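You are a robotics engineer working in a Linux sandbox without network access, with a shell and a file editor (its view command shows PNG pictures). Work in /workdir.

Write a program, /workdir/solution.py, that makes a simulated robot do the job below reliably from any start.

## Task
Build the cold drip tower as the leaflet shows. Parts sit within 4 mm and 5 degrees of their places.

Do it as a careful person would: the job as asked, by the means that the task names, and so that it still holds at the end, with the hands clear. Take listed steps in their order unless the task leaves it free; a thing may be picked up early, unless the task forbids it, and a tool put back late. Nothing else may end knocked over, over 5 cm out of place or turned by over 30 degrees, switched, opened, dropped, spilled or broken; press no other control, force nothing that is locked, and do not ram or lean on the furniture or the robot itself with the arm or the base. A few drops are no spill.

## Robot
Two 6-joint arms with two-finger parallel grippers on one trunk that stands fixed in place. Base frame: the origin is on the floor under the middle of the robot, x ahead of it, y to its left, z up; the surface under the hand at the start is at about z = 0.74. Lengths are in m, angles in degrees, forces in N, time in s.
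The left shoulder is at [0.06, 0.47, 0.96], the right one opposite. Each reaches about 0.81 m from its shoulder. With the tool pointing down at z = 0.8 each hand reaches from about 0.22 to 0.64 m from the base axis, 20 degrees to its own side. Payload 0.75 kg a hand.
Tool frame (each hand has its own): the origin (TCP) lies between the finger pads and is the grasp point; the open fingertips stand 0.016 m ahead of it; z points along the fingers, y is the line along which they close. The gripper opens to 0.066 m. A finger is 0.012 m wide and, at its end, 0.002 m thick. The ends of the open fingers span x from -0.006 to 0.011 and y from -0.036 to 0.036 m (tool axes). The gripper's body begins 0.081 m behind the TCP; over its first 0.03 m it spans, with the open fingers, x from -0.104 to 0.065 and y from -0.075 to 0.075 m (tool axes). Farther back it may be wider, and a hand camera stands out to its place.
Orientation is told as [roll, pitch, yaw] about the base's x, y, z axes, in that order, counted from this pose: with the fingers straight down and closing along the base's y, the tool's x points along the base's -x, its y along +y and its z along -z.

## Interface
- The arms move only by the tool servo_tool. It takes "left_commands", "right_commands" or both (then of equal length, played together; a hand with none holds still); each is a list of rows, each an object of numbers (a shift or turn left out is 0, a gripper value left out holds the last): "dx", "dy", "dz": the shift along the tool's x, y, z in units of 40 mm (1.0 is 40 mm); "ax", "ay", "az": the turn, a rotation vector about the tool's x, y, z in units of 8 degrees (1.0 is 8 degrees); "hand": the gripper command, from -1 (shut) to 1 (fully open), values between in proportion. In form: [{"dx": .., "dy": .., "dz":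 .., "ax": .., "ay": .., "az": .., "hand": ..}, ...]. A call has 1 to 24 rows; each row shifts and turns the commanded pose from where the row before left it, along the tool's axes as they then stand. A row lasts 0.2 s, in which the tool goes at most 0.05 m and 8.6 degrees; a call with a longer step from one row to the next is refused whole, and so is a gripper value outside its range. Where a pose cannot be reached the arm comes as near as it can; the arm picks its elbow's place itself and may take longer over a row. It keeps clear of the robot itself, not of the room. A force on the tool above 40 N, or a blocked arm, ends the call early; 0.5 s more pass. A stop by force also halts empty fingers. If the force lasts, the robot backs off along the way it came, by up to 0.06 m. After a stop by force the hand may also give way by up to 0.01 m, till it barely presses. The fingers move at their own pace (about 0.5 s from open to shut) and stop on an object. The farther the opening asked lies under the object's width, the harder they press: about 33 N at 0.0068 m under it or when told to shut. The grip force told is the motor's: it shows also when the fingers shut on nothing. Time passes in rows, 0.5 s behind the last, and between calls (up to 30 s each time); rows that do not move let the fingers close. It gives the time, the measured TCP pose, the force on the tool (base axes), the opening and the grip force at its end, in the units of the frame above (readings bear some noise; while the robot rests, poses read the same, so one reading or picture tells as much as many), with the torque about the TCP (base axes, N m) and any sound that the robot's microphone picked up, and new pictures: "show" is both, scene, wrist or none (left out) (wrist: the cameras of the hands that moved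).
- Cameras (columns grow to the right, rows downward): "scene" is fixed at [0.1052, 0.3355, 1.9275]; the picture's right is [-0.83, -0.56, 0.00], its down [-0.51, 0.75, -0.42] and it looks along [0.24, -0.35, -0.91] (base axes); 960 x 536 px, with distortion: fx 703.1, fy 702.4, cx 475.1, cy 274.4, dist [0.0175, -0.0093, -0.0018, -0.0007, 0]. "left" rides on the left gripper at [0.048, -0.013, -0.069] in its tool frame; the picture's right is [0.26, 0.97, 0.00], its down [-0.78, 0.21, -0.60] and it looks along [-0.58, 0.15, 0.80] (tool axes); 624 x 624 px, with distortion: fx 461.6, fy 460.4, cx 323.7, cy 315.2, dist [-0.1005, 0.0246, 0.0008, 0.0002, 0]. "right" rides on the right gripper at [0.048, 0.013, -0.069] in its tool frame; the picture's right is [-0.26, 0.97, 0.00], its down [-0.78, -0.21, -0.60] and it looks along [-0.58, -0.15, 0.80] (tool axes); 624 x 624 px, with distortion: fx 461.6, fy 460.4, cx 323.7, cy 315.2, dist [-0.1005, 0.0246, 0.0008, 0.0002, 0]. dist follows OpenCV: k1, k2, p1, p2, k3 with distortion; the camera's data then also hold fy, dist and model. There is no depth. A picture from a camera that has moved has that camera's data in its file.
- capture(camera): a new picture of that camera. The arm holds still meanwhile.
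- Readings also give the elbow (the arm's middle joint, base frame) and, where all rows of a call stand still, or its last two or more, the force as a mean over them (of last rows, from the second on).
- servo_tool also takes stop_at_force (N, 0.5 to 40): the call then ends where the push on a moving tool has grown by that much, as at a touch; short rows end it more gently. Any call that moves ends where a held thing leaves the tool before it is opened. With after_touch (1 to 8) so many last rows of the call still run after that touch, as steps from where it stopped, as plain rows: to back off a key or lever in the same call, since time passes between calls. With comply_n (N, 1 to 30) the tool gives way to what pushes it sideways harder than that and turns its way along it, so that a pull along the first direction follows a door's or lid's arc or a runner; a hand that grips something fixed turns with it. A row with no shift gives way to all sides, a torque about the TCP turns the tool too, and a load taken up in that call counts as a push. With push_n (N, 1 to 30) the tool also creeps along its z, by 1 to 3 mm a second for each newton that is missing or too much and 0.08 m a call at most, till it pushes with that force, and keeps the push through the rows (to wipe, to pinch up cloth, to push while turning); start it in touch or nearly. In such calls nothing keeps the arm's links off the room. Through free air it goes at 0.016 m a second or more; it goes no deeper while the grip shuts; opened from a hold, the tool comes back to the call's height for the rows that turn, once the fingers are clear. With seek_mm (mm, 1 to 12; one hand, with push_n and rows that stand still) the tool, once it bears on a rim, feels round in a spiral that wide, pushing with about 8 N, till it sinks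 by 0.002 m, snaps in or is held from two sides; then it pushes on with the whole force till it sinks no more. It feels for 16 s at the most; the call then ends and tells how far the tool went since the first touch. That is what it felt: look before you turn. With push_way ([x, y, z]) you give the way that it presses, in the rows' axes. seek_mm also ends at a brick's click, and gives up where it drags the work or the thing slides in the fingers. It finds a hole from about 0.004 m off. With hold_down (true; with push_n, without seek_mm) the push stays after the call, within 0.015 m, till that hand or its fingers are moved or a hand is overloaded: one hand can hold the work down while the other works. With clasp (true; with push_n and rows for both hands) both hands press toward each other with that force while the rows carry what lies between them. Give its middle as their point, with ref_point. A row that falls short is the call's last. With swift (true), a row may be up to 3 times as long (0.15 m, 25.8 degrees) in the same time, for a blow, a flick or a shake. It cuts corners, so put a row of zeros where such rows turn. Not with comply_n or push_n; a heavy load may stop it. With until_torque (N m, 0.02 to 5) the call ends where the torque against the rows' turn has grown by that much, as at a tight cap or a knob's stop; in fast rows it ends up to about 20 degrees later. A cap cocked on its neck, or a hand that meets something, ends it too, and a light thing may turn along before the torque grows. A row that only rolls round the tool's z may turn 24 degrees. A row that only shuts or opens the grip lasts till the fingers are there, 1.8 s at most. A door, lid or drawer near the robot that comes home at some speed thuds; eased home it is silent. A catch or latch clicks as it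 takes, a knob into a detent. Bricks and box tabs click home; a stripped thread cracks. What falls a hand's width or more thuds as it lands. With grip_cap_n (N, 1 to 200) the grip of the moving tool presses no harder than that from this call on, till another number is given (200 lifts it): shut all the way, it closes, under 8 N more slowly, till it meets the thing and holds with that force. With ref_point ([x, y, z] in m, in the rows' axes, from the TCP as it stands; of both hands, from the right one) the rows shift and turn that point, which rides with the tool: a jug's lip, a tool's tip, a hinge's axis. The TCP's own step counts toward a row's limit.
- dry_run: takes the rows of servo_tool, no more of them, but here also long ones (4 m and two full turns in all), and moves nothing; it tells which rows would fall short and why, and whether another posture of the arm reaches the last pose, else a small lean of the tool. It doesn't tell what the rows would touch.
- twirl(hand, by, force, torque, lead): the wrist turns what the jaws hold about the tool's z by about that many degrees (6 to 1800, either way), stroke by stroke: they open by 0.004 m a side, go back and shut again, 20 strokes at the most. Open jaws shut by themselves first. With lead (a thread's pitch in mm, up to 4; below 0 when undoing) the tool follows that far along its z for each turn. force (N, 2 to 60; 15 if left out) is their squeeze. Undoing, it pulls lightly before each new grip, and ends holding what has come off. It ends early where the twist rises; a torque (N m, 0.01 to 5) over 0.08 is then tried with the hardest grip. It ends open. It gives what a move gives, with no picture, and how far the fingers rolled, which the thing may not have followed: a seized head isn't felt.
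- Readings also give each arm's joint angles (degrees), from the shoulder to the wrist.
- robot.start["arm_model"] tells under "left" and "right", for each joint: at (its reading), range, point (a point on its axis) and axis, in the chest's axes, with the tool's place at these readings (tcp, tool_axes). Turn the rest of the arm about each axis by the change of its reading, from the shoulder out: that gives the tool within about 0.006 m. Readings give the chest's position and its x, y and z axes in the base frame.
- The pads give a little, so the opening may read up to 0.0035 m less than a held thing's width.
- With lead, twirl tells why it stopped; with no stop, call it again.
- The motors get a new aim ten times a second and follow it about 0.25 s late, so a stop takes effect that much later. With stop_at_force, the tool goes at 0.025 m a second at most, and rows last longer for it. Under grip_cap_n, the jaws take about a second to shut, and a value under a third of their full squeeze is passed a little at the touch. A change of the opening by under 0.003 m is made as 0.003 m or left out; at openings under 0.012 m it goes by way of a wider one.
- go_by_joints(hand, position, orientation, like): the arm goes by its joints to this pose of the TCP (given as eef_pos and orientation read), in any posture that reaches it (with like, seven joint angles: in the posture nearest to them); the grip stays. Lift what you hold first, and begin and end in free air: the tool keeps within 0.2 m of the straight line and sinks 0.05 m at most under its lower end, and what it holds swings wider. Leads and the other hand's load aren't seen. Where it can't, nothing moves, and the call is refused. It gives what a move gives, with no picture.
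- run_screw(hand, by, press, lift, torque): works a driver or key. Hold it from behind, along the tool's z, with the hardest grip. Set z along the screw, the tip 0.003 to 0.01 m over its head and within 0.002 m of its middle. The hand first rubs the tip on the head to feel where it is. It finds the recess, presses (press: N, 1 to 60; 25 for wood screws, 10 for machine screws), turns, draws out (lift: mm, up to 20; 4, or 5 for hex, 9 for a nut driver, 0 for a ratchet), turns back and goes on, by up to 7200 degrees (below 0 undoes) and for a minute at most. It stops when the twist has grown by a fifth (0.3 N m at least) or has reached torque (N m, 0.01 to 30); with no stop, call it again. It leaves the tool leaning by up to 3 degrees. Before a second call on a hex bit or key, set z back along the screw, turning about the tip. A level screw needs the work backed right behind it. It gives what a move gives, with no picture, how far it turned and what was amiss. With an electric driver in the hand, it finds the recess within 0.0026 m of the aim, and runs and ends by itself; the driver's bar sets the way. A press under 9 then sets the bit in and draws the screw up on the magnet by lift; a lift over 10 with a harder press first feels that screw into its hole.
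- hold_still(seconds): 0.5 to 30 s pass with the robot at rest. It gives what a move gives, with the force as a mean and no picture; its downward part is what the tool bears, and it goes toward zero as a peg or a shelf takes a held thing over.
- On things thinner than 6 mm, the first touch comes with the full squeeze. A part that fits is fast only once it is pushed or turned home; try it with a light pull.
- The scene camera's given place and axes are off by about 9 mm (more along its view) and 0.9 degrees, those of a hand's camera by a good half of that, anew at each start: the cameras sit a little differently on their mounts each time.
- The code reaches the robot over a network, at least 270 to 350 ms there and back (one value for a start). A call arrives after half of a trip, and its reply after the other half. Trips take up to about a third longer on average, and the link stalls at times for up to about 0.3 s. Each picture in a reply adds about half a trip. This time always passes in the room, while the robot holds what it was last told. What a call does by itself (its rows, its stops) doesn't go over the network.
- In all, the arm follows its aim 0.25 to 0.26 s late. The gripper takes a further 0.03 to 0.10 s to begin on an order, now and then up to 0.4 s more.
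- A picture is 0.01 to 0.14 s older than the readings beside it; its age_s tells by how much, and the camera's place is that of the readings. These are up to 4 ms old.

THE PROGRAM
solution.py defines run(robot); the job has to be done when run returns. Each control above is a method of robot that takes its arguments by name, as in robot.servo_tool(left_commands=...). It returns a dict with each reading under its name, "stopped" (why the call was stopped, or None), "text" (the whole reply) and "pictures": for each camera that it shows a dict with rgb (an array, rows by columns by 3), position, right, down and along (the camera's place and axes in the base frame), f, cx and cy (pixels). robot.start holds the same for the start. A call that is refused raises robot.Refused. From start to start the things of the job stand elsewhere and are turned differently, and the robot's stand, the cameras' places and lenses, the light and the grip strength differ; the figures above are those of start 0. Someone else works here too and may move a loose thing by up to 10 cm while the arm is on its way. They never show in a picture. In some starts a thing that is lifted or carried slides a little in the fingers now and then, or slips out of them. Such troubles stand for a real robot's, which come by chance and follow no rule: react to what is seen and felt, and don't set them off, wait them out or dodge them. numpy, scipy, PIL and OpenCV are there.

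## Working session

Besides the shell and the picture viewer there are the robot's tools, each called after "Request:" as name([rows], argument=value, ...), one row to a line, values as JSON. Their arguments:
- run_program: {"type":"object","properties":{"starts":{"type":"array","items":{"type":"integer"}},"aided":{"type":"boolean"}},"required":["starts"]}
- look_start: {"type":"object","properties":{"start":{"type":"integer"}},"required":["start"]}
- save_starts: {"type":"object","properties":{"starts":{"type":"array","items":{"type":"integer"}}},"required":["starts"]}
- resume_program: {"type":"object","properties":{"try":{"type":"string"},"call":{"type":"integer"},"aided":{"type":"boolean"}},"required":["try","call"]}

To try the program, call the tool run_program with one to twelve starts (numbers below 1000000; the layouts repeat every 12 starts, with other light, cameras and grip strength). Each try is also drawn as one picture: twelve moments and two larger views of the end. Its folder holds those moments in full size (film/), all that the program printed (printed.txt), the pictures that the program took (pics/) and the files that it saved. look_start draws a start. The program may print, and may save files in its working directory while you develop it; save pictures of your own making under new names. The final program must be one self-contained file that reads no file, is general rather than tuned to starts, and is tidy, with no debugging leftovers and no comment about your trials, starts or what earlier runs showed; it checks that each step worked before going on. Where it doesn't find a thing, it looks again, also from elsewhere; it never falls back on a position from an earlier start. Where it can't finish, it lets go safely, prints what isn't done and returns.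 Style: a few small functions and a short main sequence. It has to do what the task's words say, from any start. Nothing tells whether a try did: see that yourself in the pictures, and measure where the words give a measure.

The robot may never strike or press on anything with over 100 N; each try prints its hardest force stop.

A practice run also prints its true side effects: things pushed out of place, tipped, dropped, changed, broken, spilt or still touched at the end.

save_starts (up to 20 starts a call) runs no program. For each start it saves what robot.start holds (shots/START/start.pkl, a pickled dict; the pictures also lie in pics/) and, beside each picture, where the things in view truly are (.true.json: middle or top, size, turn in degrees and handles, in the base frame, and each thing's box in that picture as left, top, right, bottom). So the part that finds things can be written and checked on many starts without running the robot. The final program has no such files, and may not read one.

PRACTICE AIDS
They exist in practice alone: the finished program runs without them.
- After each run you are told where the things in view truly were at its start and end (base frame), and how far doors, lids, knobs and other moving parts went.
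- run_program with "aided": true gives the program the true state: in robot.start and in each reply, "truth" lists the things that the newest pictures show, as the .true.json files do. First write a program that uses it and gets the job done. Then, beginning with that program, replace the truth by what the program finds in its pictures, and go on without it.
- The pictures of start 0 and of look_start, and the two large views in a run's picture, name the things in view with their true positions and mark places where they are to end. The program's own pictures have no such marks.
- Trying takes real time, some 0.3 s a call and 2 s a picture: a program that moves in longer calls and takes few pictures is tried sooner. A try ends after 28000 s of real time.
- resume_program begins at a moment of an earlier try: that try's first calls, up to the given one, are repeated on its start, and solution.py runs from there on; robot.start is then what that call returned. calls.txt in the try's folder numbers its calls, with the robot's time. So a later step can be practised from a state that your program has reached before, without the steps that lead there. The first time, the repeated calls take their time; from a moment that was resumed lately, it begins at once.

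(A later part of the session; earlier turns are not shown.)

```bash
cd /workdir; cat src/70_builder.py
```

```text
# ---------------------------------------------------------------- looking and handling

MIDDLE = [np.zeros(3)]
# The leaflet's steps: part, its seats, their height over the table, how far it goes in.
STEPS = [("carafe", MIDDLE, 22, 7), *[("pillar", CORNERS, 22, 14)] * 3, ("shelf", MIDDLE, 122, 26),
         ("chamber", MIDDLE, 122, 12), ("filter", MIDDLE, 140, 58), *[("pillar", CORNERS, 134, 14)] * 3,
         ("shelf", MIDDLE, 234, 26), ("flask", MIDDLE, 234, 12), ("lid", MIDDLE, 316, 8)]
PLACES = np.array(list(itertools.product(range(171, 770, 49), range(-600, 540, 49))))
RACK = 12  # how far over the table the pillars stand on their board
HOVER = 20  # how far over the mouth of its seat a part is looked at
PARALLAX = 1.0  # how much nearer than it is a held part looks, compared with the tower
PLAY = {"filter": 3, "lid": 3}  # how far off their seat those parts may be that the seat does not guide
RELAY = 45  # the cost of setting a part down on the way
NUDGES = [spin(Z, 137.5 * k)[:2, 0] * 1.2 * np.sqrt(k) for k in (0, *range(5))]  # aims of the tries at a seat
# How a part may have slid in the fingers: how far down, by what turn about the pads, and the doubt of that turn.
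SLIPS = [(0, 0, 0.1), (0, 0, 3), (16, 0, 2), (32, 0, 2), (46, 0, 2), (0, -14, 3), (0, 14, 3), (0, -28, 3), (0, 28, 3)]


def places_near(point, reach):
    return PLACES[norm(PLACES - point[:2]) < reach]


def parked(side):
    sign = np.sign(SHOULDER[side][1])
    return inverse(side, tool_pose((330, 520 * sign, 1070), 10 * sign, 0))


def sits(seat, pose, play):
    """Whether a pose is level, at the seat's height and within this distance of it."""
    error = inv(seat) @ pose
    return norm(error[:2, 3]) < play and abs(error[2, 3]) < 4 and lean(error) < 4


def is_at(pose, part):
    return norm(part.local(pose[:3, 3])) < RISE / 2


class Builder(Room):
    def __init__(self, robot):
        super().__init__()
        self.arms = [Arm(robot, side) for side in SIDES]
        self.working, self.rounds, self.setbacks = None, 0, 0

    @property
    def steps(self):
        """The steps still to be done."""
        return STEPS[max(len(self.tower) - 1, 0):]

    @property
    def missing(self):
        """How many parts of each kind have not been found."""
        return Counter(step[0] for step in self.steps) - Counter(part.name for part in self.loose)

    def seats(self):
        """The empty seats for the next step."""
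        name, corners, height, _ = self.steps[0]
        seats = [Part(name, self.tower[0].pose @ shift(*corner[:2], height)) for corner in corners]
        return [seat for seat in seats if all(norm(seat.middle - part.middle) > 5 for part in self.tower if part.name == name)]

    def travel(self, arm, goal, opening=None):
        """Takes the arm to a posture, once the other one is out of the way."""
        if self.working not in (None, arm):
            self.park()
        self.working = arm
        if opening and opening < arm.opening:
            arm.grip(opening)
        for q in self.route(arm, goal):
            arm.sweep(q)
        if opening:
            arm.grip(opening)

    def park(self):
        if self.working:
            self.travel(self.working, parked(self.working.side))
            self.working.jump(parked(self.working.side))
            self.working = None

    # ------------------------------------------------------------ the table

    def look_at(self, arm, target, distances, tilts, turns=(0, -25, 25)):
        """A list with a picture of the target, if the hand can get one."""
        for q in self.viewpoints(arm, target, distances, tilts, turns):
            self.travel(arm, q, OPEN)
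            return [arm.look()]
        return []

    def overview(self):
        """Pictures of the table and the tower's top, from other directions each time."""
        views, turns = [], np.roll([0, 25, -25], -self.rounds)
        self.rounds += 1
        for arm in sorted(self.arms, key=lambda arm: arm is not self.working):
            for x, y in ((340, 400), (580, 400), (580, 130), (340, 130)):
                target = np.array([x, np.copysign(y, SHOULDER[arm.side][1]), TABLE + 20])
                views += self.look_at(arm, target, (400, 460), (-12, 0, 10, 20, 30), turns)
            for tilts in ((10, 20), (45, 35)) if self.tower else ():
                views += self.look_at(arm, self.tower[-1].middle, (300, 360), tilts, turns)
        return views

    def calibrate(self):
        """Finds the base, each arm's errors and the leaflet. Gives the pictures taken for it."""
        for arm in self.arms:
            arm.zero, arm.flex = np.zeros(6), np.zeros(6)
            if not self.rounds:
                arm.jump(parked(arm.side))
        views = self.overview()
        for arm in self.arms:
            measure_mount(arm, [view for view in views if view.arm is arm])
        match, base = max((found for view in views for found in
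                           search([view], "base", [shift(z=TABLE)], places_near([470, 0], 370), (), 1)), key=first)
        if match < 0.3:
            raise Trouble("the base is not to be seen")
        behind = shift(*base.pose[:3, 3]) @ shift(x=100)
        self.fixtures = [Part("leaflet", behind)]
        for arm in self.arms[::-1]:
            views += self.look_round(arm, base, [view.reading for view in facing(views, base) if view.arm is arm])
        self.tower = [calibrate_on(base, self.arms, views)]
        leanings = [shift(z=TABLE) @ spin(Z, angle) for angle in np.arange(-5, 5.1, 2)]
        match, leaflet = max(search(views, "leaflet", leanings, places_near(behind[:2, 3] + [50, 0], 200), self.tower, 3), key=first)
        self.fixtures = [leaflet] if match > 0.5 else self.fixtures
        return views

    def look_round(self, arm, base, used):
        """Pictures of the base from postures as unlike each other and those used as can be."""
        free = np.array(list(self.viewpoints(arm, base.middle, (250, 330, 410), (-10, 10, 25, 40), rolls=(-35, 0, 35))))
        views, used = [], used or [arm.reading]
        for _ in range(5 if len(free) else 0):
            used.append(free[np.min([norm((free - q) * [2, 2, 2, 1, 1, 1]) for q in used], axis=0).argmax()])
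            self.travel(arm, used[-1])
            views.append(arm.look())
        return views

    def survey(self, views):
        """Finds the tower, checks its top and the loose parts, and searches for those that are not where they were."""
        self.find_tower(views)
        top = list(itertools.takewhile(lambda part: part.name == self.tower[-1].name, self.tower[:0:-1]))
        gone = [part for part in self.loose + top if facing(views, part) and
                refine(views, part, self.parts([part]))[0] < (0.35 if part in top else 0.45)]
        self.tower, self.loose = ([part for part in parts if part not in gone] for parts in (self.tower, self.loose))
        if self.steps[0][0] in self.missing:
            self.find_at_seat(views)
        self.find_loose(views, self.missing.keys(), False)
        self.find_loose(views, self.missing.keys() & FALLEN.keys(), True)
        if self.missing and self.setbacks < 3:
            raise Trouble("not to be seen: " + ", ".join(self.missing))

    def find_tower(self, views):
        base, others = self.tower[0], self.parts(self.tower[:1])
        if refine(views, base, others)[0] < 0.45:
            turned = shift(z=TABLE) @ spin(Z, bearing(base.pose[:, 0]))
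            match, found = max(search(views, "base", [turned], places_near(base.middle, 160), (), 3), key=first)
            if match < 0.3:
                raise Trouble("the base is not to be seen")
            self.move_tower(found.pose @ inv(base.pose))

    def move_tower(self, move):
        for part in self.tower:
            part.pose = move @ part.pose

    def find_at_seat(self, views):
        """Looks whether the next part has got into a seat, or lies askew on it."""
        guesses = []
        for seat, start in itertools.product(self.seats(), map(twist, grid(u=(30, 10), v=(30, 10)))):
            part = seat.at(seat.pose @ shift(z=min(seat.shape.radius, 30) * lean(start) / 60) @ start)
            best, score = scan(facing(views, part), [part], part.pose, grid(u=(5, 1.25), v=(5, 1.25)), self.parts())
            guesses.append((score, part.at(part.pose @ twist(best)), seat))
        match, part, seat = max(((*refine(views, part, self.parts(), [4, 4, 4, 5, 5, 4]), seat)
                                 for _, part, seat in sorted(guesses, key=first)[-8:]), key=first)
        if match > 0.38:
            self.tower.append(seat) if sits(seat.pose, part.pose, 4) else self.loose.append(part)

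    def find_loose(self, views, names, fallen):
        """Searches the table for missing parts of these kinds, and takes a closer look at doubtful finds."""
        rated = []
        for name in sorted(names):
            poses = rests(name, fallen, (RACK, 0) if name == "pillar" else (0,))
            rated += search(views, name, poses, PLACES, self.tower + self.loose, 2 * self.missing[name] + 5)
        for match, part in sorted(rated, key=first, reverse=True):
            if match > 0.3 and part.name in self.missing and part.clear_of(self.tower + self.loose):
                if match < 0.62 or self.setbacks:
                    arm = min(self.arms, key=lambda arm: norm(SHOULDER[arm.side] - part.middle))
                    close = self.look_at(arm, part.middle, (280, 340, 420), (0, -12, 10, 20, 30))
                    match, part = refine(close, part, self.parts())
                if match > 0.42:
                    self.add_loose(part)

    def add_loose(self, part):
        self.loose.append(part)
        if part.pose[2, 3] > TABLE + 10 and not part.fallen:
            self.fixtures.append(Part("board", part.pose))
        points = np.vstack([part.surface, self.tower[0].surface])[:, :2]
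        self.near_corner, self.far_corner = np.minimum(self.near_corner, points.min(0)), np.maximum(self.far_corner, points.max(0))

    # ------------------------------------------------------------ planning a move

    def plan(self):
        """The next move: arm, grasp, part, goal, and how far it goes in there. Fallen parts come first."""
        name, _, _, depth = self.steps[0]
        for fallen in (True, False):
            parts = [part for part in self.loose if part.name == name and part.fallen == fallen]
            if parts and (move := self.best_move(parts, depth)):
                return move
        raise Trouble(f"no {name} is within reach")

    def best_move(self, parts, depth):
        """Takes one of these parts toward the hardest empty seat: straight there, or to a handier place on the table."""
        name, fallen = parts[0].name, parts[0].fallen
        choices = [(grasp, cost + self.dice.uniform(0, 12 * self.setbacks)) for grasp, cost in grasps(parts[0])]

        def options(among, opening=approach_opening(name), rise=RISE):
            """For each arm and grasp: the cost of the handiest part, that part turned to suit, and as it is."""
            return {(arm, i): min(((*self.reach(arm, part, grasp, opening, rise), part) for part in among), key=first)
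                    for arm in self.arms for i, (grasp, _) in enumerate(choices)}

        def cheapest(starts, ends):
            return min(((starts[key][0] + ends[key][0] + choices[key[1]][1], key) for key in starts), key=first)

        def relay(stops, onward):
            cost, key = cheapest(takes, stops)
            return cost + RELAY + min((cheapest(stops, ends)[0] for ends in onward), default=np.inf), key, stops

        takes = options(parts)
        puts = max((options([seat], release_opening(name), depth + HOVER) for seat in self.seats()),
                   key=lambda puts: cheapest(puts, puts)[0])
        (cost, key), handiest = cheapest(takes, puts), [cheapest(ends, ends) for ends in (takes, puts)]
        moves = [(cost + 10 * RELAY * fallen, key, puts)]  # a fallen part had better be stood up first
        if moves[0][0] > RELAY + sum(map(first, handiest)) / 2:
            sides = [arm.side for _, (arm, _) in handiest]
            stands = [options([spot]) for spot in self.spots(name, sides, False)]
            moves += [relay(stops, [puts]) for stops in stands]
            if fallen and min(map(first, moves)) > 4 * RELAY:
                moves += [relay(options([spot]), stands) for spot in self.spots(name, sides, True)]
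        cost, key, goals = min(moves, key=first)
        if cost == np.inf:
            return None
        _, turned, part = takes[key]
        part.pose = turned.pose
        return key[0], choices[key[1]][0], part, goals[key][1], depth * (goals is puts)

    # ------------------------------------------------------------ measuring from close by

    def measure(self, view, parts, frame, twists, spread, others):
        """The motion that brings these parts onto the picture, how well they match then, and how many edges show."""
        start, _ = scan([view], parts, frame, twists, others, 160)
        near, far = (fit([view], parts, frame, spread, others, start=guess) for guess in (np.zeros(6), start))
        return far if far[1] > near[1] + 0.03 else near

    def measure_part(self, view, part):
        turns = part.shape.turns or part.fallen
        twists, spread = grid(x=(8, 0.8), y=(8, 0.8), w=(4 * turns, 1)), [3, 3, 1, 0.3, 0.3, 3 if turns else 0.01]
        move, match, count = self.measure(view, [part], shift(*part.middle), twists, spread, self.parts([part]))
        if match < 0.36 or count < 20:
            raise Trouble(f"the {part.name} is not where it was")
        return part.at(move @ part.pose)

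    def measure_load(self, view):
        """Finds how the part sits in the fingers, and tells whether it was to be seen there."""
        arm, pads, tried = view.arm, view.hand @ shift(3, 0, 8), []
        fingertips = carried(pads, [(0, sign * (view.opening / 2 + 4), 4) for sign in (-1, 1)])
        for drop, turn, doubt in SLIPS:
            part = arm.load.at(shift(z=-drop) @ pads @ spin(Y, turn) @ inv(pads) @ view.hand @ arm.load.pose)
            move, match, _ = self.measure(view, [part], pads, grid(x=(9, 0.75), z=(12, 1), v=(3 * doubt, 1)),
                                          [1.5, 0.4, 1.5, 0.3 + doubt / 10, doubt, 0.3 + doubt / 10], self.parts())
            part = part.at(move @ part.pose)
            tried.append((match * (part.gap(fingertips) > 0) - doubt / 30 - (drop + abs(turn)) / 400, part))
            match, part = max(tried, key=first)
            if match > 0.68 and len(tried) > 1:
                break
        if match > 0.3:
            arm.load = part.at(inv(view.hand) @ part.pose)
        return match > 0.3

    def measure_fit(self, view, seat):
        """Measures the load and the tower in one picture. Gives the seat as the load has to be aimed at it."""
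        seen, height = self.measure_load(view), seat.pose[2, 3]
        if height < TABLE + 20 or seat.fallen:
            return seat.pose
        if not seen:
            raise Trouble(f"the {seat.name} is not to be seen in the hand")
        load = seat.at(view.hand @ view.arm.load.pose)
        frame, twists = self.tower[0].pose @ shift(z=height - TABLE), grid(x=(4, 0.8), y=(4, 0.8), w=(2, 1))
        move, match, count = self.measure(view, self.tower, frame, twists, [1, 1, 0.6, 0.1, 0.1, 0.6], self.loose + [load])
        if match < 0.3 and count > 60:
            raise Trouble("the tower is not where it was")
        level = upright(move @ frame, height) @ inv(frame)
        self.move_tower(level)
        seat.pose = level @ seat.pose
        return shift(*PARALLAX * spin(Z, bearing(view.hand[:, 0]))[:2, 0]) @ seat.pose

    # ------------------------------------------------------------ handling

    def take(self, arm, part, grasp):
        opening, width = approach_opening(part.name), GRIPS[part.name][3]
        self.travel(arm, inverse(arm.side, part.pose @ grasp @ shift(z=-BACK)), opening)
        arm.way_out = arm.pose
        for back in (38, 0):
            part.pose = self.measure_part(arm.look(), part).pose
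            tool = part.pose @ grasp @ shift(z=-back)
            arm.line(tool, 6)
            arm.settle(tool, within=1.2 + back / 20, tries=4)
        held = inv(arm.pose) @ part.pose
        arm.grip(0)
        if not width - 5 < arm.opening < width + 2.5:
            arm.grip(opening)
            raise Trouble(f"the fingers missed the {part.name}")
        self.loose.remove(part)
        arm.source, arm.load = part, part.at(shift(y=-carried(held, grasp[:3, 3])[1]) @ held)
        arm.way_out = shift(z=RISE) @ arm.pose
        arm.line(shift(z=14) @ arm.pose, 3)
        arm.line(arm.way_out, 6)
        arm.way_out = None
        self.measure_load(arm.look())
        if is_at(arm.load_pose, part):
            raise Trouble(f"the {part.name} has not come up with the hand")

    def put(self, arm, goal, depth):
        """Sets the load down on the table, or, with a depth to go in by, on the tower."""
        height = (depth or 20) + HOVER
        if not is_at(arm.load_pose, goal):
            self.travel(arm, inverse(arm.side, shift(z=height) @ goal.pose @ inv(arm.load.pose)))
        arm.way_out = arm.pose
        for nudge in NUDGES:
            aim = shift(*nudge) @ self.measure_fit(arm.look(), goal)
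            if self.lower(arm, aim, depth) and sits(self.measure_fit(arm.look(), goal), arm.load_pose, PLAY.get(goal.name, 6)):
                break
            arm.line(shift(z=height + goal.pose[2, 3] - arm.load_pose[2, 3]) @ arm.pose, 4)
        else:
            raise Trouble(f"the {goal.name} does not go into its place")
        part = self.let_go(arm, goal)
        if not depth:
            self.add_loose(part)
        elif sits(goal.pose, part.pose, 4):
            self.tower.append(min(self.seats(), key=lambda seat: norm(seat.middle - goal.middle)))
        else:
            raise Trouble(f"the {goal.name} does not sit right")

    def lower(self, arm, aim, depth):
        """Lowers the load by stages to a pose that it goes into by this depth. Tells whether it got there."""
        tool, over = aim @ inv(arm.load.pose), depth + 5
        for height in (over, depth - 10, 0.3) if depth > 12 else (over, 0.3):
            arm.line(shift(z=height) @ tool, 5 if height == over else 2.5)
            if arm.load_pose[2, 3] - aim[2, 3] - height > (8 if height == over else 4):
                return False
            if height == over:
                arm.settle(shift(z=over) @ tool, arm.load.pose[:3, 3], within=0.8 if depth else 2)
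        return True

    def let_go(self, arm, goal):
        """Opens the hand and draws it back. Gives the part as it is seen then."""
        arm.load, tool = None, arm.pose
        arm.way_out = tool @ shift(z=-BACK)
        arm.grip(release_opening(goal.name))
        arm.line(tool @ shift(z=-25), 4)
        arm.line(arm.way_out, 8)
        arm.way_out = None
        return self.measure_part(arm.look(), goal)

    def free_hand(self):
        """Backs the working hand off, and sets down what it holds."""
        arm = self.working
        if arm and arm.way_out is not None:
            way_out, arm.way_out = arm.way_out, None
            arm.line(way_out, 4)
        if arm and arm.load:
            self.measure_load(arm.look())
            self.put(arm, arm.source if is_at(arm.load_pose, arm.source) else self.resting_place(arm), 0)

    def resting_place(self, arm):
        """A place for the load on the table, well away from the tower."""
        name, grasp = arm.load.name, inv(arm.load.pose)
        for fallen in (False, True) if name in FALLEN else (False,):
            options = [self.reach(arm, spot, grasp, release_opening(name), 20 + HOVER)
                       for spot in self.spots(name, [arm.side], fallen, 190)]
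            options = [(cost + 4 * rank + self.dice.uniform(0, 12 * self.setbacks), spot)
                       for rank, (cost, spot) in enumerate(options) if cost < np.inf]
            if options:
                return min(options, key=first)[1]
        raise Trouble(f"no free place for the {name}")

    def advance(self):
        """Does the next step, after getting its bearings if need be."""
        if not self.tower:
            self.survey(self.calibrate())
        elif self.setbacks:
            todo = len(self.steps)
            self.free_hand()
            self.survey(self.overview())
            if len(self.steps) < todo:
                return
        for _ in range(5):
            arm, grasp, part, goal, depth = self.plan()
            self.take(arm, part, grasp)
            self.put(arm, goal, depth)
            if depth:
                return
        raise Trouble(f"the {part.name} does not get nearer to the tower")


def run(robot):
    builder = Builder(robot)
    while builder.steps and builder.setbacks < 7:
        try:
            builder.advance()
            builder.setbacks = 0
        except Trouble as trouble:
            print(f"Setback: {trouble}.")
            builder.setbacks += 1
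    for last_move in (builder.free_hand, builder.park):
        try:
            last_move()
        except Trouble as trouble:
            print(f"Setback: {trouble}.")
    print("Not built in: " + ", ".join(step[0] for step in builder.steps) if builder.steps else "The tower is built.")
```

```bash
cd /workdir; cat src/10_kin.py src/20_shapes.py
```

```text
"""Builds the cold drip tower.

Each hand first calibrates its joints and its camera on the tower's base. Every part is then found by
fitting its outline to the hand's pictures, measured again in the fingers, set down and checked.
Lengths are in mm, angles in degrees, poses are 4 x 4 matrices in the base frame.
"""
import functools
import itertools
from collections import Counter

import cv2
import numpy as np
from scipy.optimize import least_squares
from scipy.spatial.transform import Rotation

TABLE = 740.0
X, Y, Z = 0, 1, 2
SIDES = ("right", "left")
SHOULDER = {"right": np.array([60.0, -470, 960]), "left": np.array([60.0, 470, 960])}
OPEN = 66.0


class Trouble(Exception):
    """A step that did not work."""


# ---------------------------------------------------------------- poses and kinematics

def shift(x=0.0, y=0.0, z=0.0):
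    T = np.eye(4)
    T[:3, 3] = x, y, z
    return T


def spin(axis, angle):
    T, (i, j) = np.eye(4), ((1, 2), (2, 0), (0, 1))[axis]
    T[i, i] = T[j, j] = np.cos(np.radians(angle))
    T[j, i] = np.sin(np.radians(angle))
    T[i, j] = -T[j, i]
    return T


def twist(v):
    """The pose made of a shift and a rotation vector."""
    T = shift(*v[:3])
    T[:3, :3] = cv2.Rodrigues(np.radians(np.array(v[3:], float)))[0]
    return T


def untwist(T):
    return np.r_[T[:3, 3], Rotation.from_matrix(T[:3, :3]).as_rotvec(degrees=True)]


def inv(T):
    return np.linalg.inv(T)


def norm(v):
    return np.linalg.norm(v, axis=-1)


def first(option):
    return option[0]


def carried(T, points):
    return np.asarray(points) @ T[:3, :3].T + T[:3, 3]


def bearing(v):
    return np.degrees(np.arctan2(v[1], v[0]))


def lean(T):
    return np.degrees(np.arccos(np.clip(T[2, 2], -1, 1)))


def upright(T, height):
    """The pose stood level at this height."""
    return shift(T[0, 3], T[1, 3], height) @ spin(Z, bearing(T[:, 0]))


def tool_pose(point, heading, tilt, roll=0.0):
    """The tool at a point, tilted from straight down toward a heading."""
    return shift(*point) @ spin(Z, heading) @ spin(Y, 180 - tilt) @ spin(Z, roll)


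def links(side, q):
    """Frames of the shoulder, elbow, wrist and tool."""
    shoulder = shift(*SHOULDER[side]) @ spin(Z, q[0]) @ spin(Y, q[1])
    elbow = shoulder @ shift(59.55, 0, 300) @ spin(Y, q[2])
    wrist = elbow @ shift(z=300) @ spin(Z, q[3]) @ spin(Y, q[4])
    return shoulder, elbow, wrist, wrist @ spin(Z, q[5]) @ shift(z=200)


def forward(side, q):
    return links(side, q)[3]


def inverse(side, T):
    """Joint angles for a tool pose, with the wrist bent downward."""
    wrist = T[:3, 3] - 200 * T[:3, 2] - SHOULDER[side]
    out, far = np.hypot(*wrist[:2]), norm(wrist)
    upper = np.arctan2(out, wrist[2]) - np.arccos(min(1.0, (305.85**2 + far**2 - 300**2) / (611.7 * far)))
    fore = np.degrees(np.arctan2(out - 305.85 * np.sin(upper), wrist[2] - 305.85 * np.cos(upper)))
    waist, shoulder = bearing(wrist), np.degrees(upper) - 11.227
    R = (spin(Y, -fore) @ spin(Z, -waist) @ T)[:3, :3]
    return np.array([waist, shoulder, fore - shoulder, bearing(R[:, 2]), lean(R), bearing([-R[2, 0], R[2, 1]])])


def slack(q):
    """Degrees to the nearest joint limit or singular posture."""
    return min((q - [-100, -60, 22, -158, 10, -158]).min(), ([100, 66, 168, 158, 118, 158] - q).min())


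def stride(side, a, b):
    """Roughly how far the hand's parts move between two postures."""
    return norm(forward(side, a)[:3, 3] - forward(side, b)[:3, 3]) + 1.5 * abs(a - b).max()


def gravity(side, q):
    """Torque of the arm's weight on each joint, in N m."""
    shoulder, elbow, wrist, tool = links(side, q)
    masses = [(0.8, carried(shoulder, [42, 0, 210])), (0.6, carried(elbow, [0, 0, 150])),
              (0.9, carried(tool, [-12, 0, -110]))]
    joints = [(shoulder, Y, 0), (elbow, Y, 1), (elbow, Z, 2), (wrist, Y, 2)]
    torque = [sum(-0.0098 * kg * np.cross(T[:3, axis], at - T[:3, 3])[2] for kg, at in masses[borne:])
              for T, axis, borne in joints]
    return np.r_[0, torque, 0]


# ---------------------------------------------------------------- the parts' shapes

WOOD, WALNUT, BRASS, BLACK, WHITE, GLASS = (np.log(np.array(rgb) + 12.0) for rgb in (
    (190, 160, 100), (85, 52, 36), (140, 98, 20), (28, 27, 22), (170, 160, 140), (140, 135, 95)))
FAR = 60.0
CORNERS = [64.0 * np.array([np.cos(a), np.sin(a), 0]) for a in np.radians([0, 120, 240])]


class Shape:
    """The edges that a part shows and the tubes that it fills; the origin is the middle of its underside."""

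    def __init__(self, tubes, turns=False):
        self.tubes = np.array(tubes, float)  # x, y, inner radius, outer radius, bottom, top, opaque
        self.turns, self.height = turns, self.tubes[:, 5].max()
        self.radius = (norm(self.tubes[:, :2]) + self.tubes[:, 3]).max()
        self.surface = np.vstack([fan(0, 360, 6 + int(outer / 3)) * outer + [x, y, z]
                                  for x, y, _, outer, bottom, top, _ in self.tubes
                                  for z in np.linspace(bottom, top, int((top - bottom) / 20) + 2)])
        self.rims, self.cones = [], []

    def rim(self, points, outward, before, after, colours, sharp):
        """A level edge between two faces, whose slopes are given as (outward, up) parts of their normals."""
        faces = [outward * n[0] + [0, 0, n[1]] for n in (before, after)]
        rest = np.tile(np.r_[colours[0], colours[1], sharp], (len(points), 1))
        self.rims.append(np.hstack([points, np.cross([0, 0, 1], outward), *faces, rest]))
        return self

    def lathe(self, profile, at=(0, 0, 0)):
        """A turned body. Profile rows: radius, height, colour from there on, and 1 for a sharp edge, 0 for an
        edge seen only in outline, None for one not to be trusted."""
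        steps = np.diff([row[:2] for row in profile], axis=0)
        normals = steps[:, ::-1] * [1, -1] / norm(steps)[:, None]
        for i, (r, z, colour, sharp) in enumerate(profile[:-1]):
            if abs(steps[i][1]) > 3 and normals[i][0] > 0.3:
                self.cones.append((np.array(at, float), (r, z), profile[i + 1][:2], normals[i], colour))
            if i and sharp is not None:
                outward = fan(0, 360, int(np.clip(1.7 * r, 12, 110)))
                self.rim(outward * r + [0, 0, z] + at, outward, normals[i - 1], normals[i],
                         (profile[i - 1][2], colour), sharp)
        return self

    def edges(self, eye):
        """Rows of point, tangent and contrast (left against right) of the edges that face the eye."""
        rims = np.vstack(self.rims)
        sight = eye - rims[:, :3]
        facing = [(sight * rims[:, k:k + 3]).sum(1) / norm(sight) for k in (6, 9)]
        right, left = (np.where(f[:, None] > 0, rims[:, k:k + 3], WOOD) for f, k in zip(facing, (12, 15)))
        shown = (facing[0] * facing[1] < 0) | ((np.minimum(*facing) > 0.1) & (rims[:, 18] > 0))
        found = [np.hstack([rims[:, :6], left - right])[shown]]
        for at, low, high, normal, colour in self.cones:
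            e = eye - at
            cosine = (low[0] - normal[1] / normal[0] * (e[2] - low[1])) / np.hypot(*e[:2])
            count = max(2, int((high[1] - low[1]) / 3))
            for sign in (-1, 1) if abs(cosine) < 0.97 else ():
                outward = spin(Z, bearing(e) + sign * np.degrees(np.arccos(cosine)))[:3, 0]
                a, b = (at + outward * r + [0, 0, z] for r, z in (low, high))
                points = a + np.outer((np.arange(count) + 0.7) / (count + 0.4), b - a)
                found.append(np.c_[points, np.tile(np.r_[sign * (b - a) / norm(b - a), colour - WOOD], (count, 1))])
        return np.vstack(found)

    def gap(self, points, radii):
        """The least distance to these balls, up to FAR."""
        near = np.maximum(norm(points[:, :2]) - self.radius, points[:, 2] - self.height) - radii < FAR
        if not near.any():
            return FAR
        x, y, inner, outer, bottom, top, _ = self.tubes.T
        out, z = np.hypot(points[near, :1] - x, points[near, 1:2] - y), points[near, 2:]
        side, over = np.maximum(out - outer, inner - out).clip(0), np.maximum(bottom - z, z - top).clip(0)
        return min(FAR, (np.hypot(side, over) - radii[near, None]).min())


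def fan(start, end, count):
    angles = np.radians(start + (end - start) * (np.arange(count) + 0.5) / count)
    return np.c_[np.cos(angles), np.sin(angles), 0 * angles]


def base_shape():
    shape = Shape([(0, 0, 0, 83, 2, 19, 1), (0, 0, 39, 43, 21, 26, 1)] +
                  [(*c[:2], 0, 5, 21, 33, 1) for c in CORNERS], turns=True)
    shape.lathe([(83.1, 2, BRASS, None), (83.1, 8, WALNUT, 1), (83.1, 18.9, WALNUT, 0), (81.2, 21, WALNUT, 0),
                 (43.1, 21, BRASS, None), (43.1, 28.1, BRASS, 1), (41.5, 28.1, BRASS, None), (38.9, 25.8, WALNUT, 1),
                 (38.9, 21, WALNUT, None)])
    for corner in CORNERS:
        shape.lathe([(4.9, 21, BRASS, None), (4.9, 31.5, BRASS, 0), (3, 35.3, BRASS, 0), (0, 35.3, BRASS, None)], corner)
    return shape


def shelf_shape():
    shape = Shape([(0, 0, 24, 40, 0, 12, 1)] + [(*c[:2] * share, 0, 15, 0, 12, 1) for c in CORNERS for share in (0.61, 0.69)] +
                  [(*c[:2], 5.5, 15, 0, 12, 1) for c in CORNERS], turns=True)
    arcs = [(0, 40, fan(24, 96, 15)), (CORNERS[0], 15, fan(-90, 90, 14)),
            (0, -24, fan(0, 120, 14)), (CORNERS[0], -5.4, fan(0, 360, 14))]
    runs = [(at + r * out, out) for at, r, out in arcs]
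    runs += [(np.outer(np.linspace(40, 63, 8), [1, 0, 0]) + 15 * out, out) for out in
             (np.tile([0, side, 0], (8, 1)) for side in (-1, 1))]
    for (points, outward), angle in itertools.product(runs, (0, 120, 240)):
        R = spin(Z, angle)[:3, :3].T
        shape.rim(points @ R + [0, 0, 12], outward @ R, (1, 0), (0, 1), (WALNUT - 0.5, WALNUT), 1)
        shape.rim(points @ R, outward @ R, (0, -1), (1, 0), (WALNUT, WALNUT - 0.5), 0)
    return shape


def finger(opening, sign, back):
    """The four corners of a finger's section, so far behind its tip (tool axes)."""
    inner, outer = opening / 2 + 0.099 * back, opening / 2 + 1.9 + 0.44 * back
    return np.array([(x, sign * y, 16 - back) for x, y in (
        (-1.2 - 0.356 * back, inner), (8.9 + 0.284 * back, inner),
        (8.7 + 0.2 * back, outer), (-1.2 - 0.356 * back, outer))])


def dotted(a, b, spacing, contrast):
    """Edge rows along a straight line."""
    length = norm(b - a)
    return [np.r_[a + (b - a) * t / length, (b - a) / length, contrast] for t in np.arange(0.5, length - 0.3, spacing)]


class Fingers(Shape):
    """The outline of the open fingers' ends (tool axes)."""

    def edges(self, eye):
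        found = []
        for sign in (-1, 1):
            corners = np.vstack([finger(OPEN, sign, back) for back in (0, 30)])
            sight = corners - eye
            hull = cv2.convexHull(np.float32(sight[:, :2] / sight[:, 2:]), returnPoints=False)[:, 0]
            for i, j in zip(hull, np.roll(hull, 1)):
                found += dotted(corners[i], corners[j], 1, BLACK - WOOD) if min(i, j) < 4 else []
        return np.array(found)


class Leaflet(Shape):
    """The leaflet leans back from the middle of its lower edge; the wall may be right behind it."""

    def edges(self, eye):
        corners = np.array([(80, 210, 145), (0, 210, 3), (0, -210, 3), (80, -210, 145)], float)
        return np.vstack([dotted(a, b, 6, WHITE - WOOD) for a, b in zip(corners, corners[1:])])

    def gap(self, points, radii):
        x, y, z = points.T
        wedge = np.max([0.49 * z - 0.87 * x, abs(y) - 210, z - 265], axis=0)
        return min(FAR, (np.minimum(wedge, 195 - x) - radii).min())


SHAPES = {
    "fingers": Fingers([(0, 0, 0, 0, 0, 0, 0)]),
    "leaflet": Leaflet([(0, 0, 0, 0, 0, 0, 0)]),
    "base": base_shape(),
    "board": Shape([(0, 0, 0, 34, -12, 0, 0), (0, 0, 0, 5, 0, 11, 0)]),
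    "shelf": shelf_shape(),
    "hub": Shape([(0, 0, 24, 40, 0, 12, 1)]).lathe(
        [(24, 0, WALNUT, None), (40, 0, WALNUT, 0), (40, 12, WALNUT, 0), (24, 12, WALNUT, 0), (24, 0, WALNUT, 0),
         (40, 0, WALNUT, None)]),
    "pillar": Shape([(0, 0, 0, 11, 0, 100, 1), (0, 0, 0, 5, 100, 124, 1)]).lathe(
        [(0, 0, BRASS, None), (10.8, 0, BRASS, 0), (10.8, 16, WALNUT, 1), (10.8, 100, WALNUT, 1),
         (4.9, 100, BRASS, None), (4.9, 122.5, BRASS, 0), (2.7, 126, BRASS, 0), (0, 126, BRASS, None)]),
    "carafe": Shape([(0, 0, 0, 38, 0, 50, 0), (0, 0, 0, 32, 50, 58, 0), (0, 0, 25, 26.3, 65, 82, 1)]).lathe(
        [(35, 0, GLASS, None), (37.6, 3, GLASS, 0), (37.6, 46, GLASS, 0), (25.8, 61, GLASS, None),
         (26.2, 65.2, BLACK, 1), (26.2, 81.7, BLACK, 0), (0, 81.7, BLACK, None)]),
    "chamber": Shape([(0, 0, 0, 21, 0, 11, 1), (0, 0, 0, 29, 11, 13.7, 1), (0, 0, 26, 28.5, 13, 76, 0),
                      (0, 0, 28.5, 29.5, 69, 76, 1)]).lathe(
        [(0, 0, BLACK, None), (21.2, 0, BLACK, 0), (21.2, 11, BLACK, None), (29, 11, BLACK, 0), (29, 13.7, BLACK, 0),
         (28.2, 13.7, GLASS, None), (28.2, 69.2, BLACK, None), (29.5, 69.2, BLACK, 1), (29.5, 76, BLACK, 0),
         (0, 76, BLACK, None)]),
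    "filter": Shape([(0, 0, 0, 24, 0, 5, 1), (0, 0, 0, 3, 5, 51, 1), (0, 0, 0, 7, 51, 68, 1)]).lathe(
        [(0, 2, WHITE, None), (24, 2, WHITE, 0), (24, 5.5, WHITE, 1), (3, 5.5, WHITE, None), (3, 51.5, WHITE, None),
         (7, 51.5, WHITE, 0), (7, 66.5, WHITE, 0), (5, 68.5, WHITE, 0), (0, 68.5, WHITE, None)]),
    "flask": Shape([(0, 0, 0, 22, 0, 11, 1), (0, 0, 0, 29, 11, 13, 1), (0, 0, 0, 44, 22, 62, 0),
                    (0, 0, 26.5, 27.5, 77, 90, 1)]).lathe(
        [(0, 0, BRASS, None), (22.2, 0, BRASS, 0), (22.2, 11, BRASS, None), (29, 11, BRASS, 0), (29, 13, GLASS, None),
         (43.9, 31.5, GLASS, 0), (43.9, 56, GLASS, 0), (26.5, 75, GLASS, None), (27.5, 77.4, BRASS, 1),
         (27.5, 89.4, BRASS, 0), (0, 89.4, BRASS, None)]),
    "lid": Shape([(0, 0, 0, 21.5, 0, 8, 1), (0, 0, 0, 29, 8, 14, 1), (0, 0, 0, 9, 14, 30, 1)]).lathe(
        [(0, 0, WALNUT, None), (21.5, 0, WALNUT, 0), (21.5, 7.8, WALNUT, None), (29, 7.8, WALNUT, 0),
         (29, 13.6, WALNUT, 0), (27, 15.8, WALNUT, 0), (9, 15.8, BRASS, None), (9, 29, BRASS, 0), (6.7, 31, BRASS, 0),
         (0, 31, BRASS, None)]),
}


class Part:
    def __init__(self, name, pose):
        self.name, self.shape, self.pose = name, SHAPES[name], pose

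    def at(self, pose):
        return Part(self.name, pose)

    @property
    def middle(self):
        return carried(self.pose, [0, 0, self.shape.height / 2])

    @property
    def surface(self):
        return carried(self.pose, self.shape.surface)

    @property
    def fallen(self):
        return lean(self.pose) > 45

    def local(self, points):
        return (points - self.pose[:3, 3]) @ self.pose[:3, :3]

    def hides(self, points, eye, margin):
        """Which points the part hides from the eye; margin grows it."""
        points, eye = self.local(points)[:, None], self.local(eye)
        x, y, inner, outer, bottom, top, _ = self.shape.tubes[self.shape.tubes[:, 6] > 0].T
        ray = eye - points
        ends = (np.array([bottom - margin, top + margin])[:, None] - points[..., 2]) / (ray[..., 2] + 1e-9)
        enter, leave = np.maximum(ends.min(0), 0), np.minimum(ends.max(0), 1)
        start, flat = points[..., :2] - np.c_[x, y], ray[..., :2]
        nearest = np.clip(-(start * flat).sum(-1) / ((flat * flat).sum(-1) + 1e-9), enter, leave)
        least, *most = (norm(start + t[..., None] * flat) for t in (nearest, enter, leave))
        return ((enter < leave) & (least < outer + margin) & (np.maximum(*most) > inner - margin)).any(1)

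    def gap(self, points, radii=0):
        return self.shape.gap(self.local(points), np.zeros(len(points)) + radii)

    def clear_of(self, others):
        core = carried(self.pose, self.shape.surface * [0.7, 0.7, 1])
        return all(other.gap(core) > 1 for other in others)
```

```bash
cd /workdir; cat src/30_vision.py src/40_arm.py
```

```text
# ---------------------------------------------------------------- pictures

def camera_pose(picture):
    T = shift(*np.array(picture["position"]) * 1000)
    T[:3, :3] = np.array([picture["right"], picture["down"], picture["along"]]).T
    return twist(untwist(T))


class View:
    """A picture of a hand's camera, with the arm's readings at that time."""

    def __init__(self, arm, picture):
        self.arm, self.reading, self.opening = arm, arm.reading, arm.opening
        self.focal, self.centre = np.array([picture["f"], picture["fy"]]), np.array([picture["cx"], picture["cy"]])
        self.lens = picture["dist"]
        self.image = cv2.GaussianBlur(picture["rgb"].astype(np.float32), (0, 0), 0.8)
        self.maps = None
        self.locate()

    def locate(self):
        """Takes the camera's pose from the arm's calibration, and masks the fingers."""
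        self.hand = forward(self.arm.side, self.arm.true_joints(self.reading))
        self.camera = self.hand @ self.arm.mount
        self.free = np.zeros(self.image[::2, ::2].shape[:2], np.uint8)
        self.free[3:-3, 3:-3] = 1
        for sign in (-1, 1):
            corners = np.vstack([finger(self.opening, sign, back) for back in (0, 20, 40, 55, 68)])
            hull = cv2.convexHull((self.project(carried(self.hand, corners)) / 2 + 0.5).astype(np.int32))
            cv2.fillConvexPoly(self.free, hull, 0)
            cv2.polylines(self.free, [hull], True, 0, 6)

    def project(self, points):
        local = (points - self.camera[:3, 3]) @ self.camera[:3, :3]
        x, y = (local[..., i] / np.maximum(local[..., 2], 1.0) for i in (0, 1))
        k1, k2, p1, p2, k3 = self.lens
        r2 = np.minimum(x * x + y * y, 1.5)
        gain = 1 + r2 * (k1 + r2 * (k2 + r2 * k3))
        return np.stack([x * gain + 2 * p1 * x * y + p2 * (r2 + 2 * x * x),
                         y * gain + 2 * p2 * x * y + p1 * (r2 + 2 * y * y)], -1) * self.focal + self.centre

    def index(self, pixels):
        """Where the pixels lie in the flattened maps, which have half the picture's size."""
        rows, columns = self.free.shape
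        return (np.clip(pixels[..., 1] / 2 + 0.5, 0, rows - 1).astype(int) * columns +
                np.clip(pixels[..., 0] / 2 + 0.5, 0, columns - 1).astype(int))

    def shows(self, points):
        return self.free.ravel()[self.index(self.project(points))] > 0

    def normals(self, edges):
        """Pixels of edge rows, and the picture's directions to their left."""
        pixels = self.project(edges[:, :3])
        along = self.project(edges[:, :3] + 0.1 * edges[:, 3:6]) - pixels
        return pixels, along[:, ::-1] * [1, -1] / (norm(along)[:, None] + 1e-9)

    def visible(self, parts, others=()):
        """The edge rows of these parts that nothing hides."""
        eye, found = self.camera[:3, 3], []
        for part in parts:
            edges = part.shape.edges(part.local(eye))
            edges[:, :3], edges[:, 3:6] = carried(part.pose, edges[:, :3]), edges[:, 3:6] @ part.pose[:3, :3].T
            sight = np.linspace(eye, part.middle, 25)
            for other in (*parts, *others):
                if other.gap(sight, max(part.shape.radius, part.shape.height / 2)) < 25:
                    edges = edges[~other.hides(edges[:, :3], eye, 1.5 if other in others else -0.6)]
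            found.append(edges)
        return np.vstack(found)

    def seek(self, edges, reach):
        """For each edge row: its normal, how far off the picture's edge lies along that, and a weight."""
        pixels, normal = self.normals(edges)
        steps = np.arange(-reach - 1.5, reach + 1.6, 0.5)
        line = pixels[:, None] + steps[:, None] * normal[:, None]
        profile = sum(cv2.remap(self.image, (line + side * normal[:, None, ::-1] * [1, -1]).astype(np.float32),
                                None, cv2.INTER_LINEAR, borderMode=cv2.BORDER_REPLICATE) for side in (-1.5, 0, 1.5)) / 3
        slope = profile[:, 2:] - profile[:, :-2]
        strength, steps = norm(slope), steps[2:-2]
        relative = (slope / (profile[:, 1:-1] + 12))[:, 1:-1]
        agree = (relative * edges[:, None, 6:]).sum(-1) / (norm(relative) * norm(edges[:, None, 6:]) + 1e-9)
        agree = np.where(norm(edges[:, None, 6:]) > 0.05, np.clip(0.7 + 0.6 * agree, 0.3, 1), 0.9)
        before, here, after = strength[:, :-2], strength[:, 1:-1], strength[:, 2:]
        merit = ((here >= before) & (here > after)) * agree * np.sqrt(here) * np.exp(-0.8 * (steps / reach)**2)
        best = np.arange(len(edges)), merit.argmax(1)
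        offset = steps[best[1]] + 0.25 * (before - after)[best] / np.minimum((before - 2 * here + after)[best], -1e-6)
        return normal, offset, (merit[best] > 0) * agree[best] * np.clip((here[best] - 1.5) / 6, 0, 1)

    def response(self, edges, motions):
        """How well the edges match for each displacement of their pixels, and the share of them in view."""
        if self.maps is None:
            self.maps = self.edge_maps()
        pixels, normal = self.normals(edges)
        turn = np.round(np.arctan2(normal[:, 1], normal[:, 0]) * 8 / np.pi).astype(int)
        blue = edges[:, 8]
        layer = np.where(abs(blue) > 0.25, (turn + 8 * (blue < 0)) % 16, 16 + turn % 8)
        where = self.index(pixels + motions)
        free = self.free.ravel()[where]
        return (self.maps[layer, where] * free).mean(-1) / 255, free.mean(-1)

    def edge_maps(self):
        """Edge strength in 16 directions of rising blue, then in 8 directions of any change of colour."""
        image = np.log(cv2.GaussianBlur(self.image, (0, 0), 0.8) + 12)
        dx, dy = (cv2.Sobel(image, -1, *order) / 8 for order in ((1, 0), (0, 1)))
        maps = np.zeros((24, self.free.size), np.uint8)
        for k, (c, s, _) in enumerate(fan(-11.25, 168.75, 8).astype(np.float32)):
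            across, along = c * dx + s * dy, abs(c * dy - s * dx)
            layers = {k: across[..., 2] - along[..., 2], k + 8: -across[..., 2] - along[..., 2],
                      k + 16: (abs(across) - along).max(-1)}
            for layer, value in layers.items():
                value = cv2.dilate(np.clip(value * 5000 - 30, 0, 255).astype(np.uint8), np.ones((3, 3)))
                maps[layer] = cv2.GaussianBlur(value, (0, 0), 1)[::2, ::2].ravel()
        return maps


def pixel_rates(view, points, frame):
    """How the points' pixels move per mm and degree of a twist in this frame."""
    axes = frame[:3, :3].T[:, None]
    motions = np.vstack([axes + 0 * points, np.cross(np.radians(axes), points - frame[:3, 3])])
    return (view.project(points + 0.01 * motions) - view.project(points)) * 100


def fit(views, parts, frame, spread, others=(), reaches=(8, 5, 3, 2, 2), start=np.zeros(6)):
    """Moves the parts as one until their edges lie on the pictures'; spread is the doubt along and about the frame's
    axes. Gives the motion, the share of the edges that match, and the count of edges in view."""
    state, prior = np.array(start, float), 1 / np.array(spread, float)**2
    for reach in reaches:
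        pose = frame @ twist(state)
        moved = [part.at(pose @ inv(frame) @ part.pose) for part in parts]
        rates, offsets, weights = [np.zeros((0, 6))], [[]], [[]]
        for view in views:
            edges = view.visible(moved, others)
            edges = edges[view.shows(edges[:, :3])]
            if len(edges):
                normal, offset, weight = view.seek(edges, reach)
                rates.append((pixel_rates(view, edges[:, :3], pose) * normal).sum(-1).T)
                offsets.append(offset)
                weights.append(weight)
        rates, offsets, weights = np.vstack(rates), np.concatenate(offsets), np.concatenate(weights)
        step = np.zeros(6)
        for _ in range(6):
            trust = weights / (1 + ((offsets - rates @ step) / (0.25 * reach))**2)
            step = np.linalg.solve(rates.T * trust @ rates + np.diag(prior), rates.T @ (trust * offsets) - prior * state)
        state = untwist(twist(state) @ twist(step))
    match = (weights * (abs(offsets - rates @ step) < 1.2)).sum() / max(len(weights), 1)
    return frame @ twist(state) @ inv(frame), match, len(weights)


def grid(**spans):
    """All twists within (half range, step) along x, y, z and about u, v, w."""
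    axes = [np.arange(-(half // step), half // step + 1) * step for half, step in (spans.get(a, (0, 1)) for a in "xyzuvw")]
    return np.stack(np.meshgrid(*axes), -1).reshape(-1, 6).astype(float)


def scan(views, parts, frame, twists, others=(), most=110):
    """The best of these small twists by a rough score of the parts' outline, and that score."""
    total, seen = np.zeros(len(twists)), np.zeros(len(twists))
    for view in views:
        edges = view.visible(parts, others)
        edges = edges[::len(edges) // most + 1]
        if len(edges):
            score, share = view.response(edges, np.tensordot(twists, pixel_rates(view, edges[:, :3], frame), 1))
            total, seen = total + score, seen + share
    scores = total / (seen + 0.25)
    return twists[scores.argmax()], scores.max()


def best_turn(views, part, others=()):
    """A three-cornered part turned about its axis to where it fits best."""
    turned = [part.at(part.pose @ spin(Z, angle)) for angle in np.arange(-60, 60, 3)]
    return max(turned, key=lambda p: scan(views, [p], p.pose, grid(w=(1, 1)), others, 400)[1])


def facing(views, part):
    return [view for view in views if view.shows(np.vstack([part.middle, part.surface])).mean() > 0.3]


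def search(views, name, rests, places, others, count):
    """The likeliest parts of a kind that lie in one of these poses near one of these places, each with its match."""
    peaks, found = [], []
    for rest in rests:
        tile = grid(x=(24, 3), y=(24, 3), w=(5 * Part(name, rest).fallen, 5))
        for x, y in places:
            part = Part("hub" if name == "shelf" else name, shift(x, y) @ rest)
            best, score = scan(facing(views, part), [part], shift(x, y), tile, others, 70)
            peaks.append((score, Part(name, shift(x, y) @ twist(best) @ rest)))
    for _, part in sorted(peaks, key=first, reverse=True):
        if len(found) < count and part.clear_of(others) and all(norm(other.local(part.pose[:3, 3])) > 11 for _, other in found):
            part = best_turn(facing(views, part), part, others) if part.shape.turns else part
            found.append(refine(views, part, others))
    return found


def refine(views, part, others, spread=(4, 4, 0.01, 0.01, 0.01, 4)):
    """The match of a part, and the part where it matches best."""
    move, match, count = fit(facing(views, part), [part], shift(*part.middle), spread, others, (5, 3, 2))
    return match * count / (count + 20), part.at(move @ part.pose)


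# ---------------------------------------------------------------- the arms

DOWN = np.diag([-1.0, 1, -1])
ROW = ("dx", "dy", "dz", "ax", "ay", "az")
SAG = np.array([0, 0.165, 0.155, 0.9, 0.45, 0])  # degrees that a joint gives per N m
FRICTION = np.array([0.27, 0.2, 0.43, 0.13, 0.13, 0.3])  # degrees that it trails its command
FRICTION_GROWTH = np.array([0, 0.078, 0, 0, 0, 0])


class Arm:
    """Moves one arm in true joint angles, making up for its zero errors, sag and friction."""

    def __init__(self, robot, side):
        self.robot, self.side = robot, side
        self.zero, self.flex, self.bias = np.zeros(6), np.zeros(6), np.zeros(6)
        self.note(robot.start)
        self.mount = self.drawn_mount = inv(forward(side, self.reading)) @ camera_pose(robot.start["pictures"][side])
        self.command = self.load = self.source = self.way_out = None

    def note(self, reply):
        T = shift(*np.array(reply[self.side + "_eef_pos"]) * 1000)
        T[:3, :3] = Rotation.from_euler("xyz", reply[self.side + "_orientation"], degrees=True).as_matrix() @ DOWN
        self.reading, self.opening = inverse(self.side, T), reply[self.side + "_opening"] * 1000

    def call(self, control, **arguments):
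        """Runs one of the robot's controls and sees that it went through and that the load is still held."""
        try:
            reply = control(**arguments)
        except self.robot.Refused as refusal:
            self.command = None
            raise Trouble(f"the {self.side} arm refused: {refusal}") from None
        before = self.opening
        self.note(reply)
        amiss = reply["stopped"] or ("out of reach" in reply["text"] and "out of reach")
        if amiss:
            self.command = self.reading if "now the measured one" in reply["text"] else None
        if self.load and self.opening < max(2, before - 5):
            name, self.load = self.load.name, self.load if self.opening > 2 else None
            raise Trouble(f"the {name} has slipped in the {self.side} hand")
        if amiss:
            raise Trouble(f"the {self.side} arm stopped: {amiss}")

    def true_joints(self, reading):
        return reading + self.zero + self.flex * gravity(self.side, reading)

    @property
    def joints(self):
        return self.true_joints(self.reading)

    @property
    def pose(self):
        return forward(self.side, self.joints)

    @property
    def load_pose(self):
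        return self.pose @ self.load.pose

    def order(self, q, way):
        """The command that brings the joints to q when they move in these directions."""
        load = gravity(self.side, q)
        return q - self.zero - (self.flex + SAG) * load - self.bias + way * (FRICTION + FRICTION_GROWTH * abs(load))

    def jump(self, q):
        """Goes by the joints through free air; this also makes the commanded pose known."""
        command = self.order(q, 0)
        T, sign = forward(self.side, command), 1 if self.side == "right" else -1
        self.call(self.robot.go_by_joints, hand=self.side, position=(T[:3, 3] / 1000).tolist(),
                  orientation=Rotation.from_matrix(T[:3, :3] @ DOWN).as_euler("xyz", degrees=True).tolist(),
                  like=(np.insert(command, 2, 0) * [sign, 1, 1, 1, sign, 1, sign]).tolist())
        self.command = command

    def send(self, rows):
        self.call(self.robot.servo_tool, **{self.side + "_commands": rows})

    def step(self, a, b):
        """The tool's move between two postures, in the units of a row."""
        return untwist(inv(forward(self.side, a)) @ forward(self.side, b)) / [40, 40, 40, 8, 8, 8]

    def follow(self, path):
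        """Runs through these joint angles, one row each. Gives the directions in which the joints last moved."""
        if min(map(slack, path)) < min(-4, slack(self.joints) - 1):
            raise Trouble(f"the {self.side} arm can't reach there")
        if self.command is None:
            self.jump(self.joints)
        commands, last = [self.command], self.joints
        for q in path:
            way = np.clip((q - last) / 0.06, -1, 1)
            last, command = q, self.order(q, way)
            step = self.step(commands[-1], command)
            commands.extend(np.linspace(commands[-1], command, int(max(norm(step[:3]), norm(step[3:]))) + 2)[1:])
        for start in range(0, len(commands) - 1, 24):
            stretch = commands[start:start + 25]
            self.command = stretch[-1]
            self.send([dict(zip(ROW, self.step(a, b).tolist())) for a, b in zip(stretch, stretch[1:])])
        return way

    def line(self, goal, step):
        """Moves the tool straight to a pose."""
        start = self.pose
        change = untwist(inv(start) @ goal)
        count = int(max(norm(change[:3]) / step, norm(change[3:]) / 3)) + 1
        path = [inverse(self.side, start @ twist(change * t)) for t in np.linspace(0, 1, count + 1)[1:]]
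        self.follow(path)

    def sweep(self, goal):
        """Moves the joints evenly to these angles."""
        start = self.joints
        far = norm(forward(self.side, goal)[:3, 3] - self.pose[:3, 3])
        way = self.follow(np.linspace(start, goal, int(max(far / 25, abs(goal - start).max() / 5)) + 3)[1:])
        self.learn(goal, way * (abs(goal - start) > 2), 0.4)

    def learn(self, goal, moved, gain):
        self.bias += gain * abs(moved) * np.clip(self.joints - goal, -0.8, 0.8)

    def settle(self, goal, point=(0, 0, 0), within=0.8, tries=6):
        """Corrects until a point that rides with the tool lies where the goal pose puts it."""
        for _ in range(tries):
            error = carried(goal, point) - carried(self.pose, point)
            if norm(error * [1, 1, 0.6]) < within:
                break
            q = inverse(self.side, goal)
            self.learn(q, self.follow([q]), 0.35)

    def grip(self, opening):
        if abs(opening - self.opening) > 3:
            self.send([{"hand": opening / 33 - 1}])

    def look(self):
        picture = self.robot.capture(camera=self.side)["pictures"][self.side]
        self.reading = inverse(self.side, camera_pose(picture) @ inv(self.drawn_mount))
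        return View(self, picture)
```

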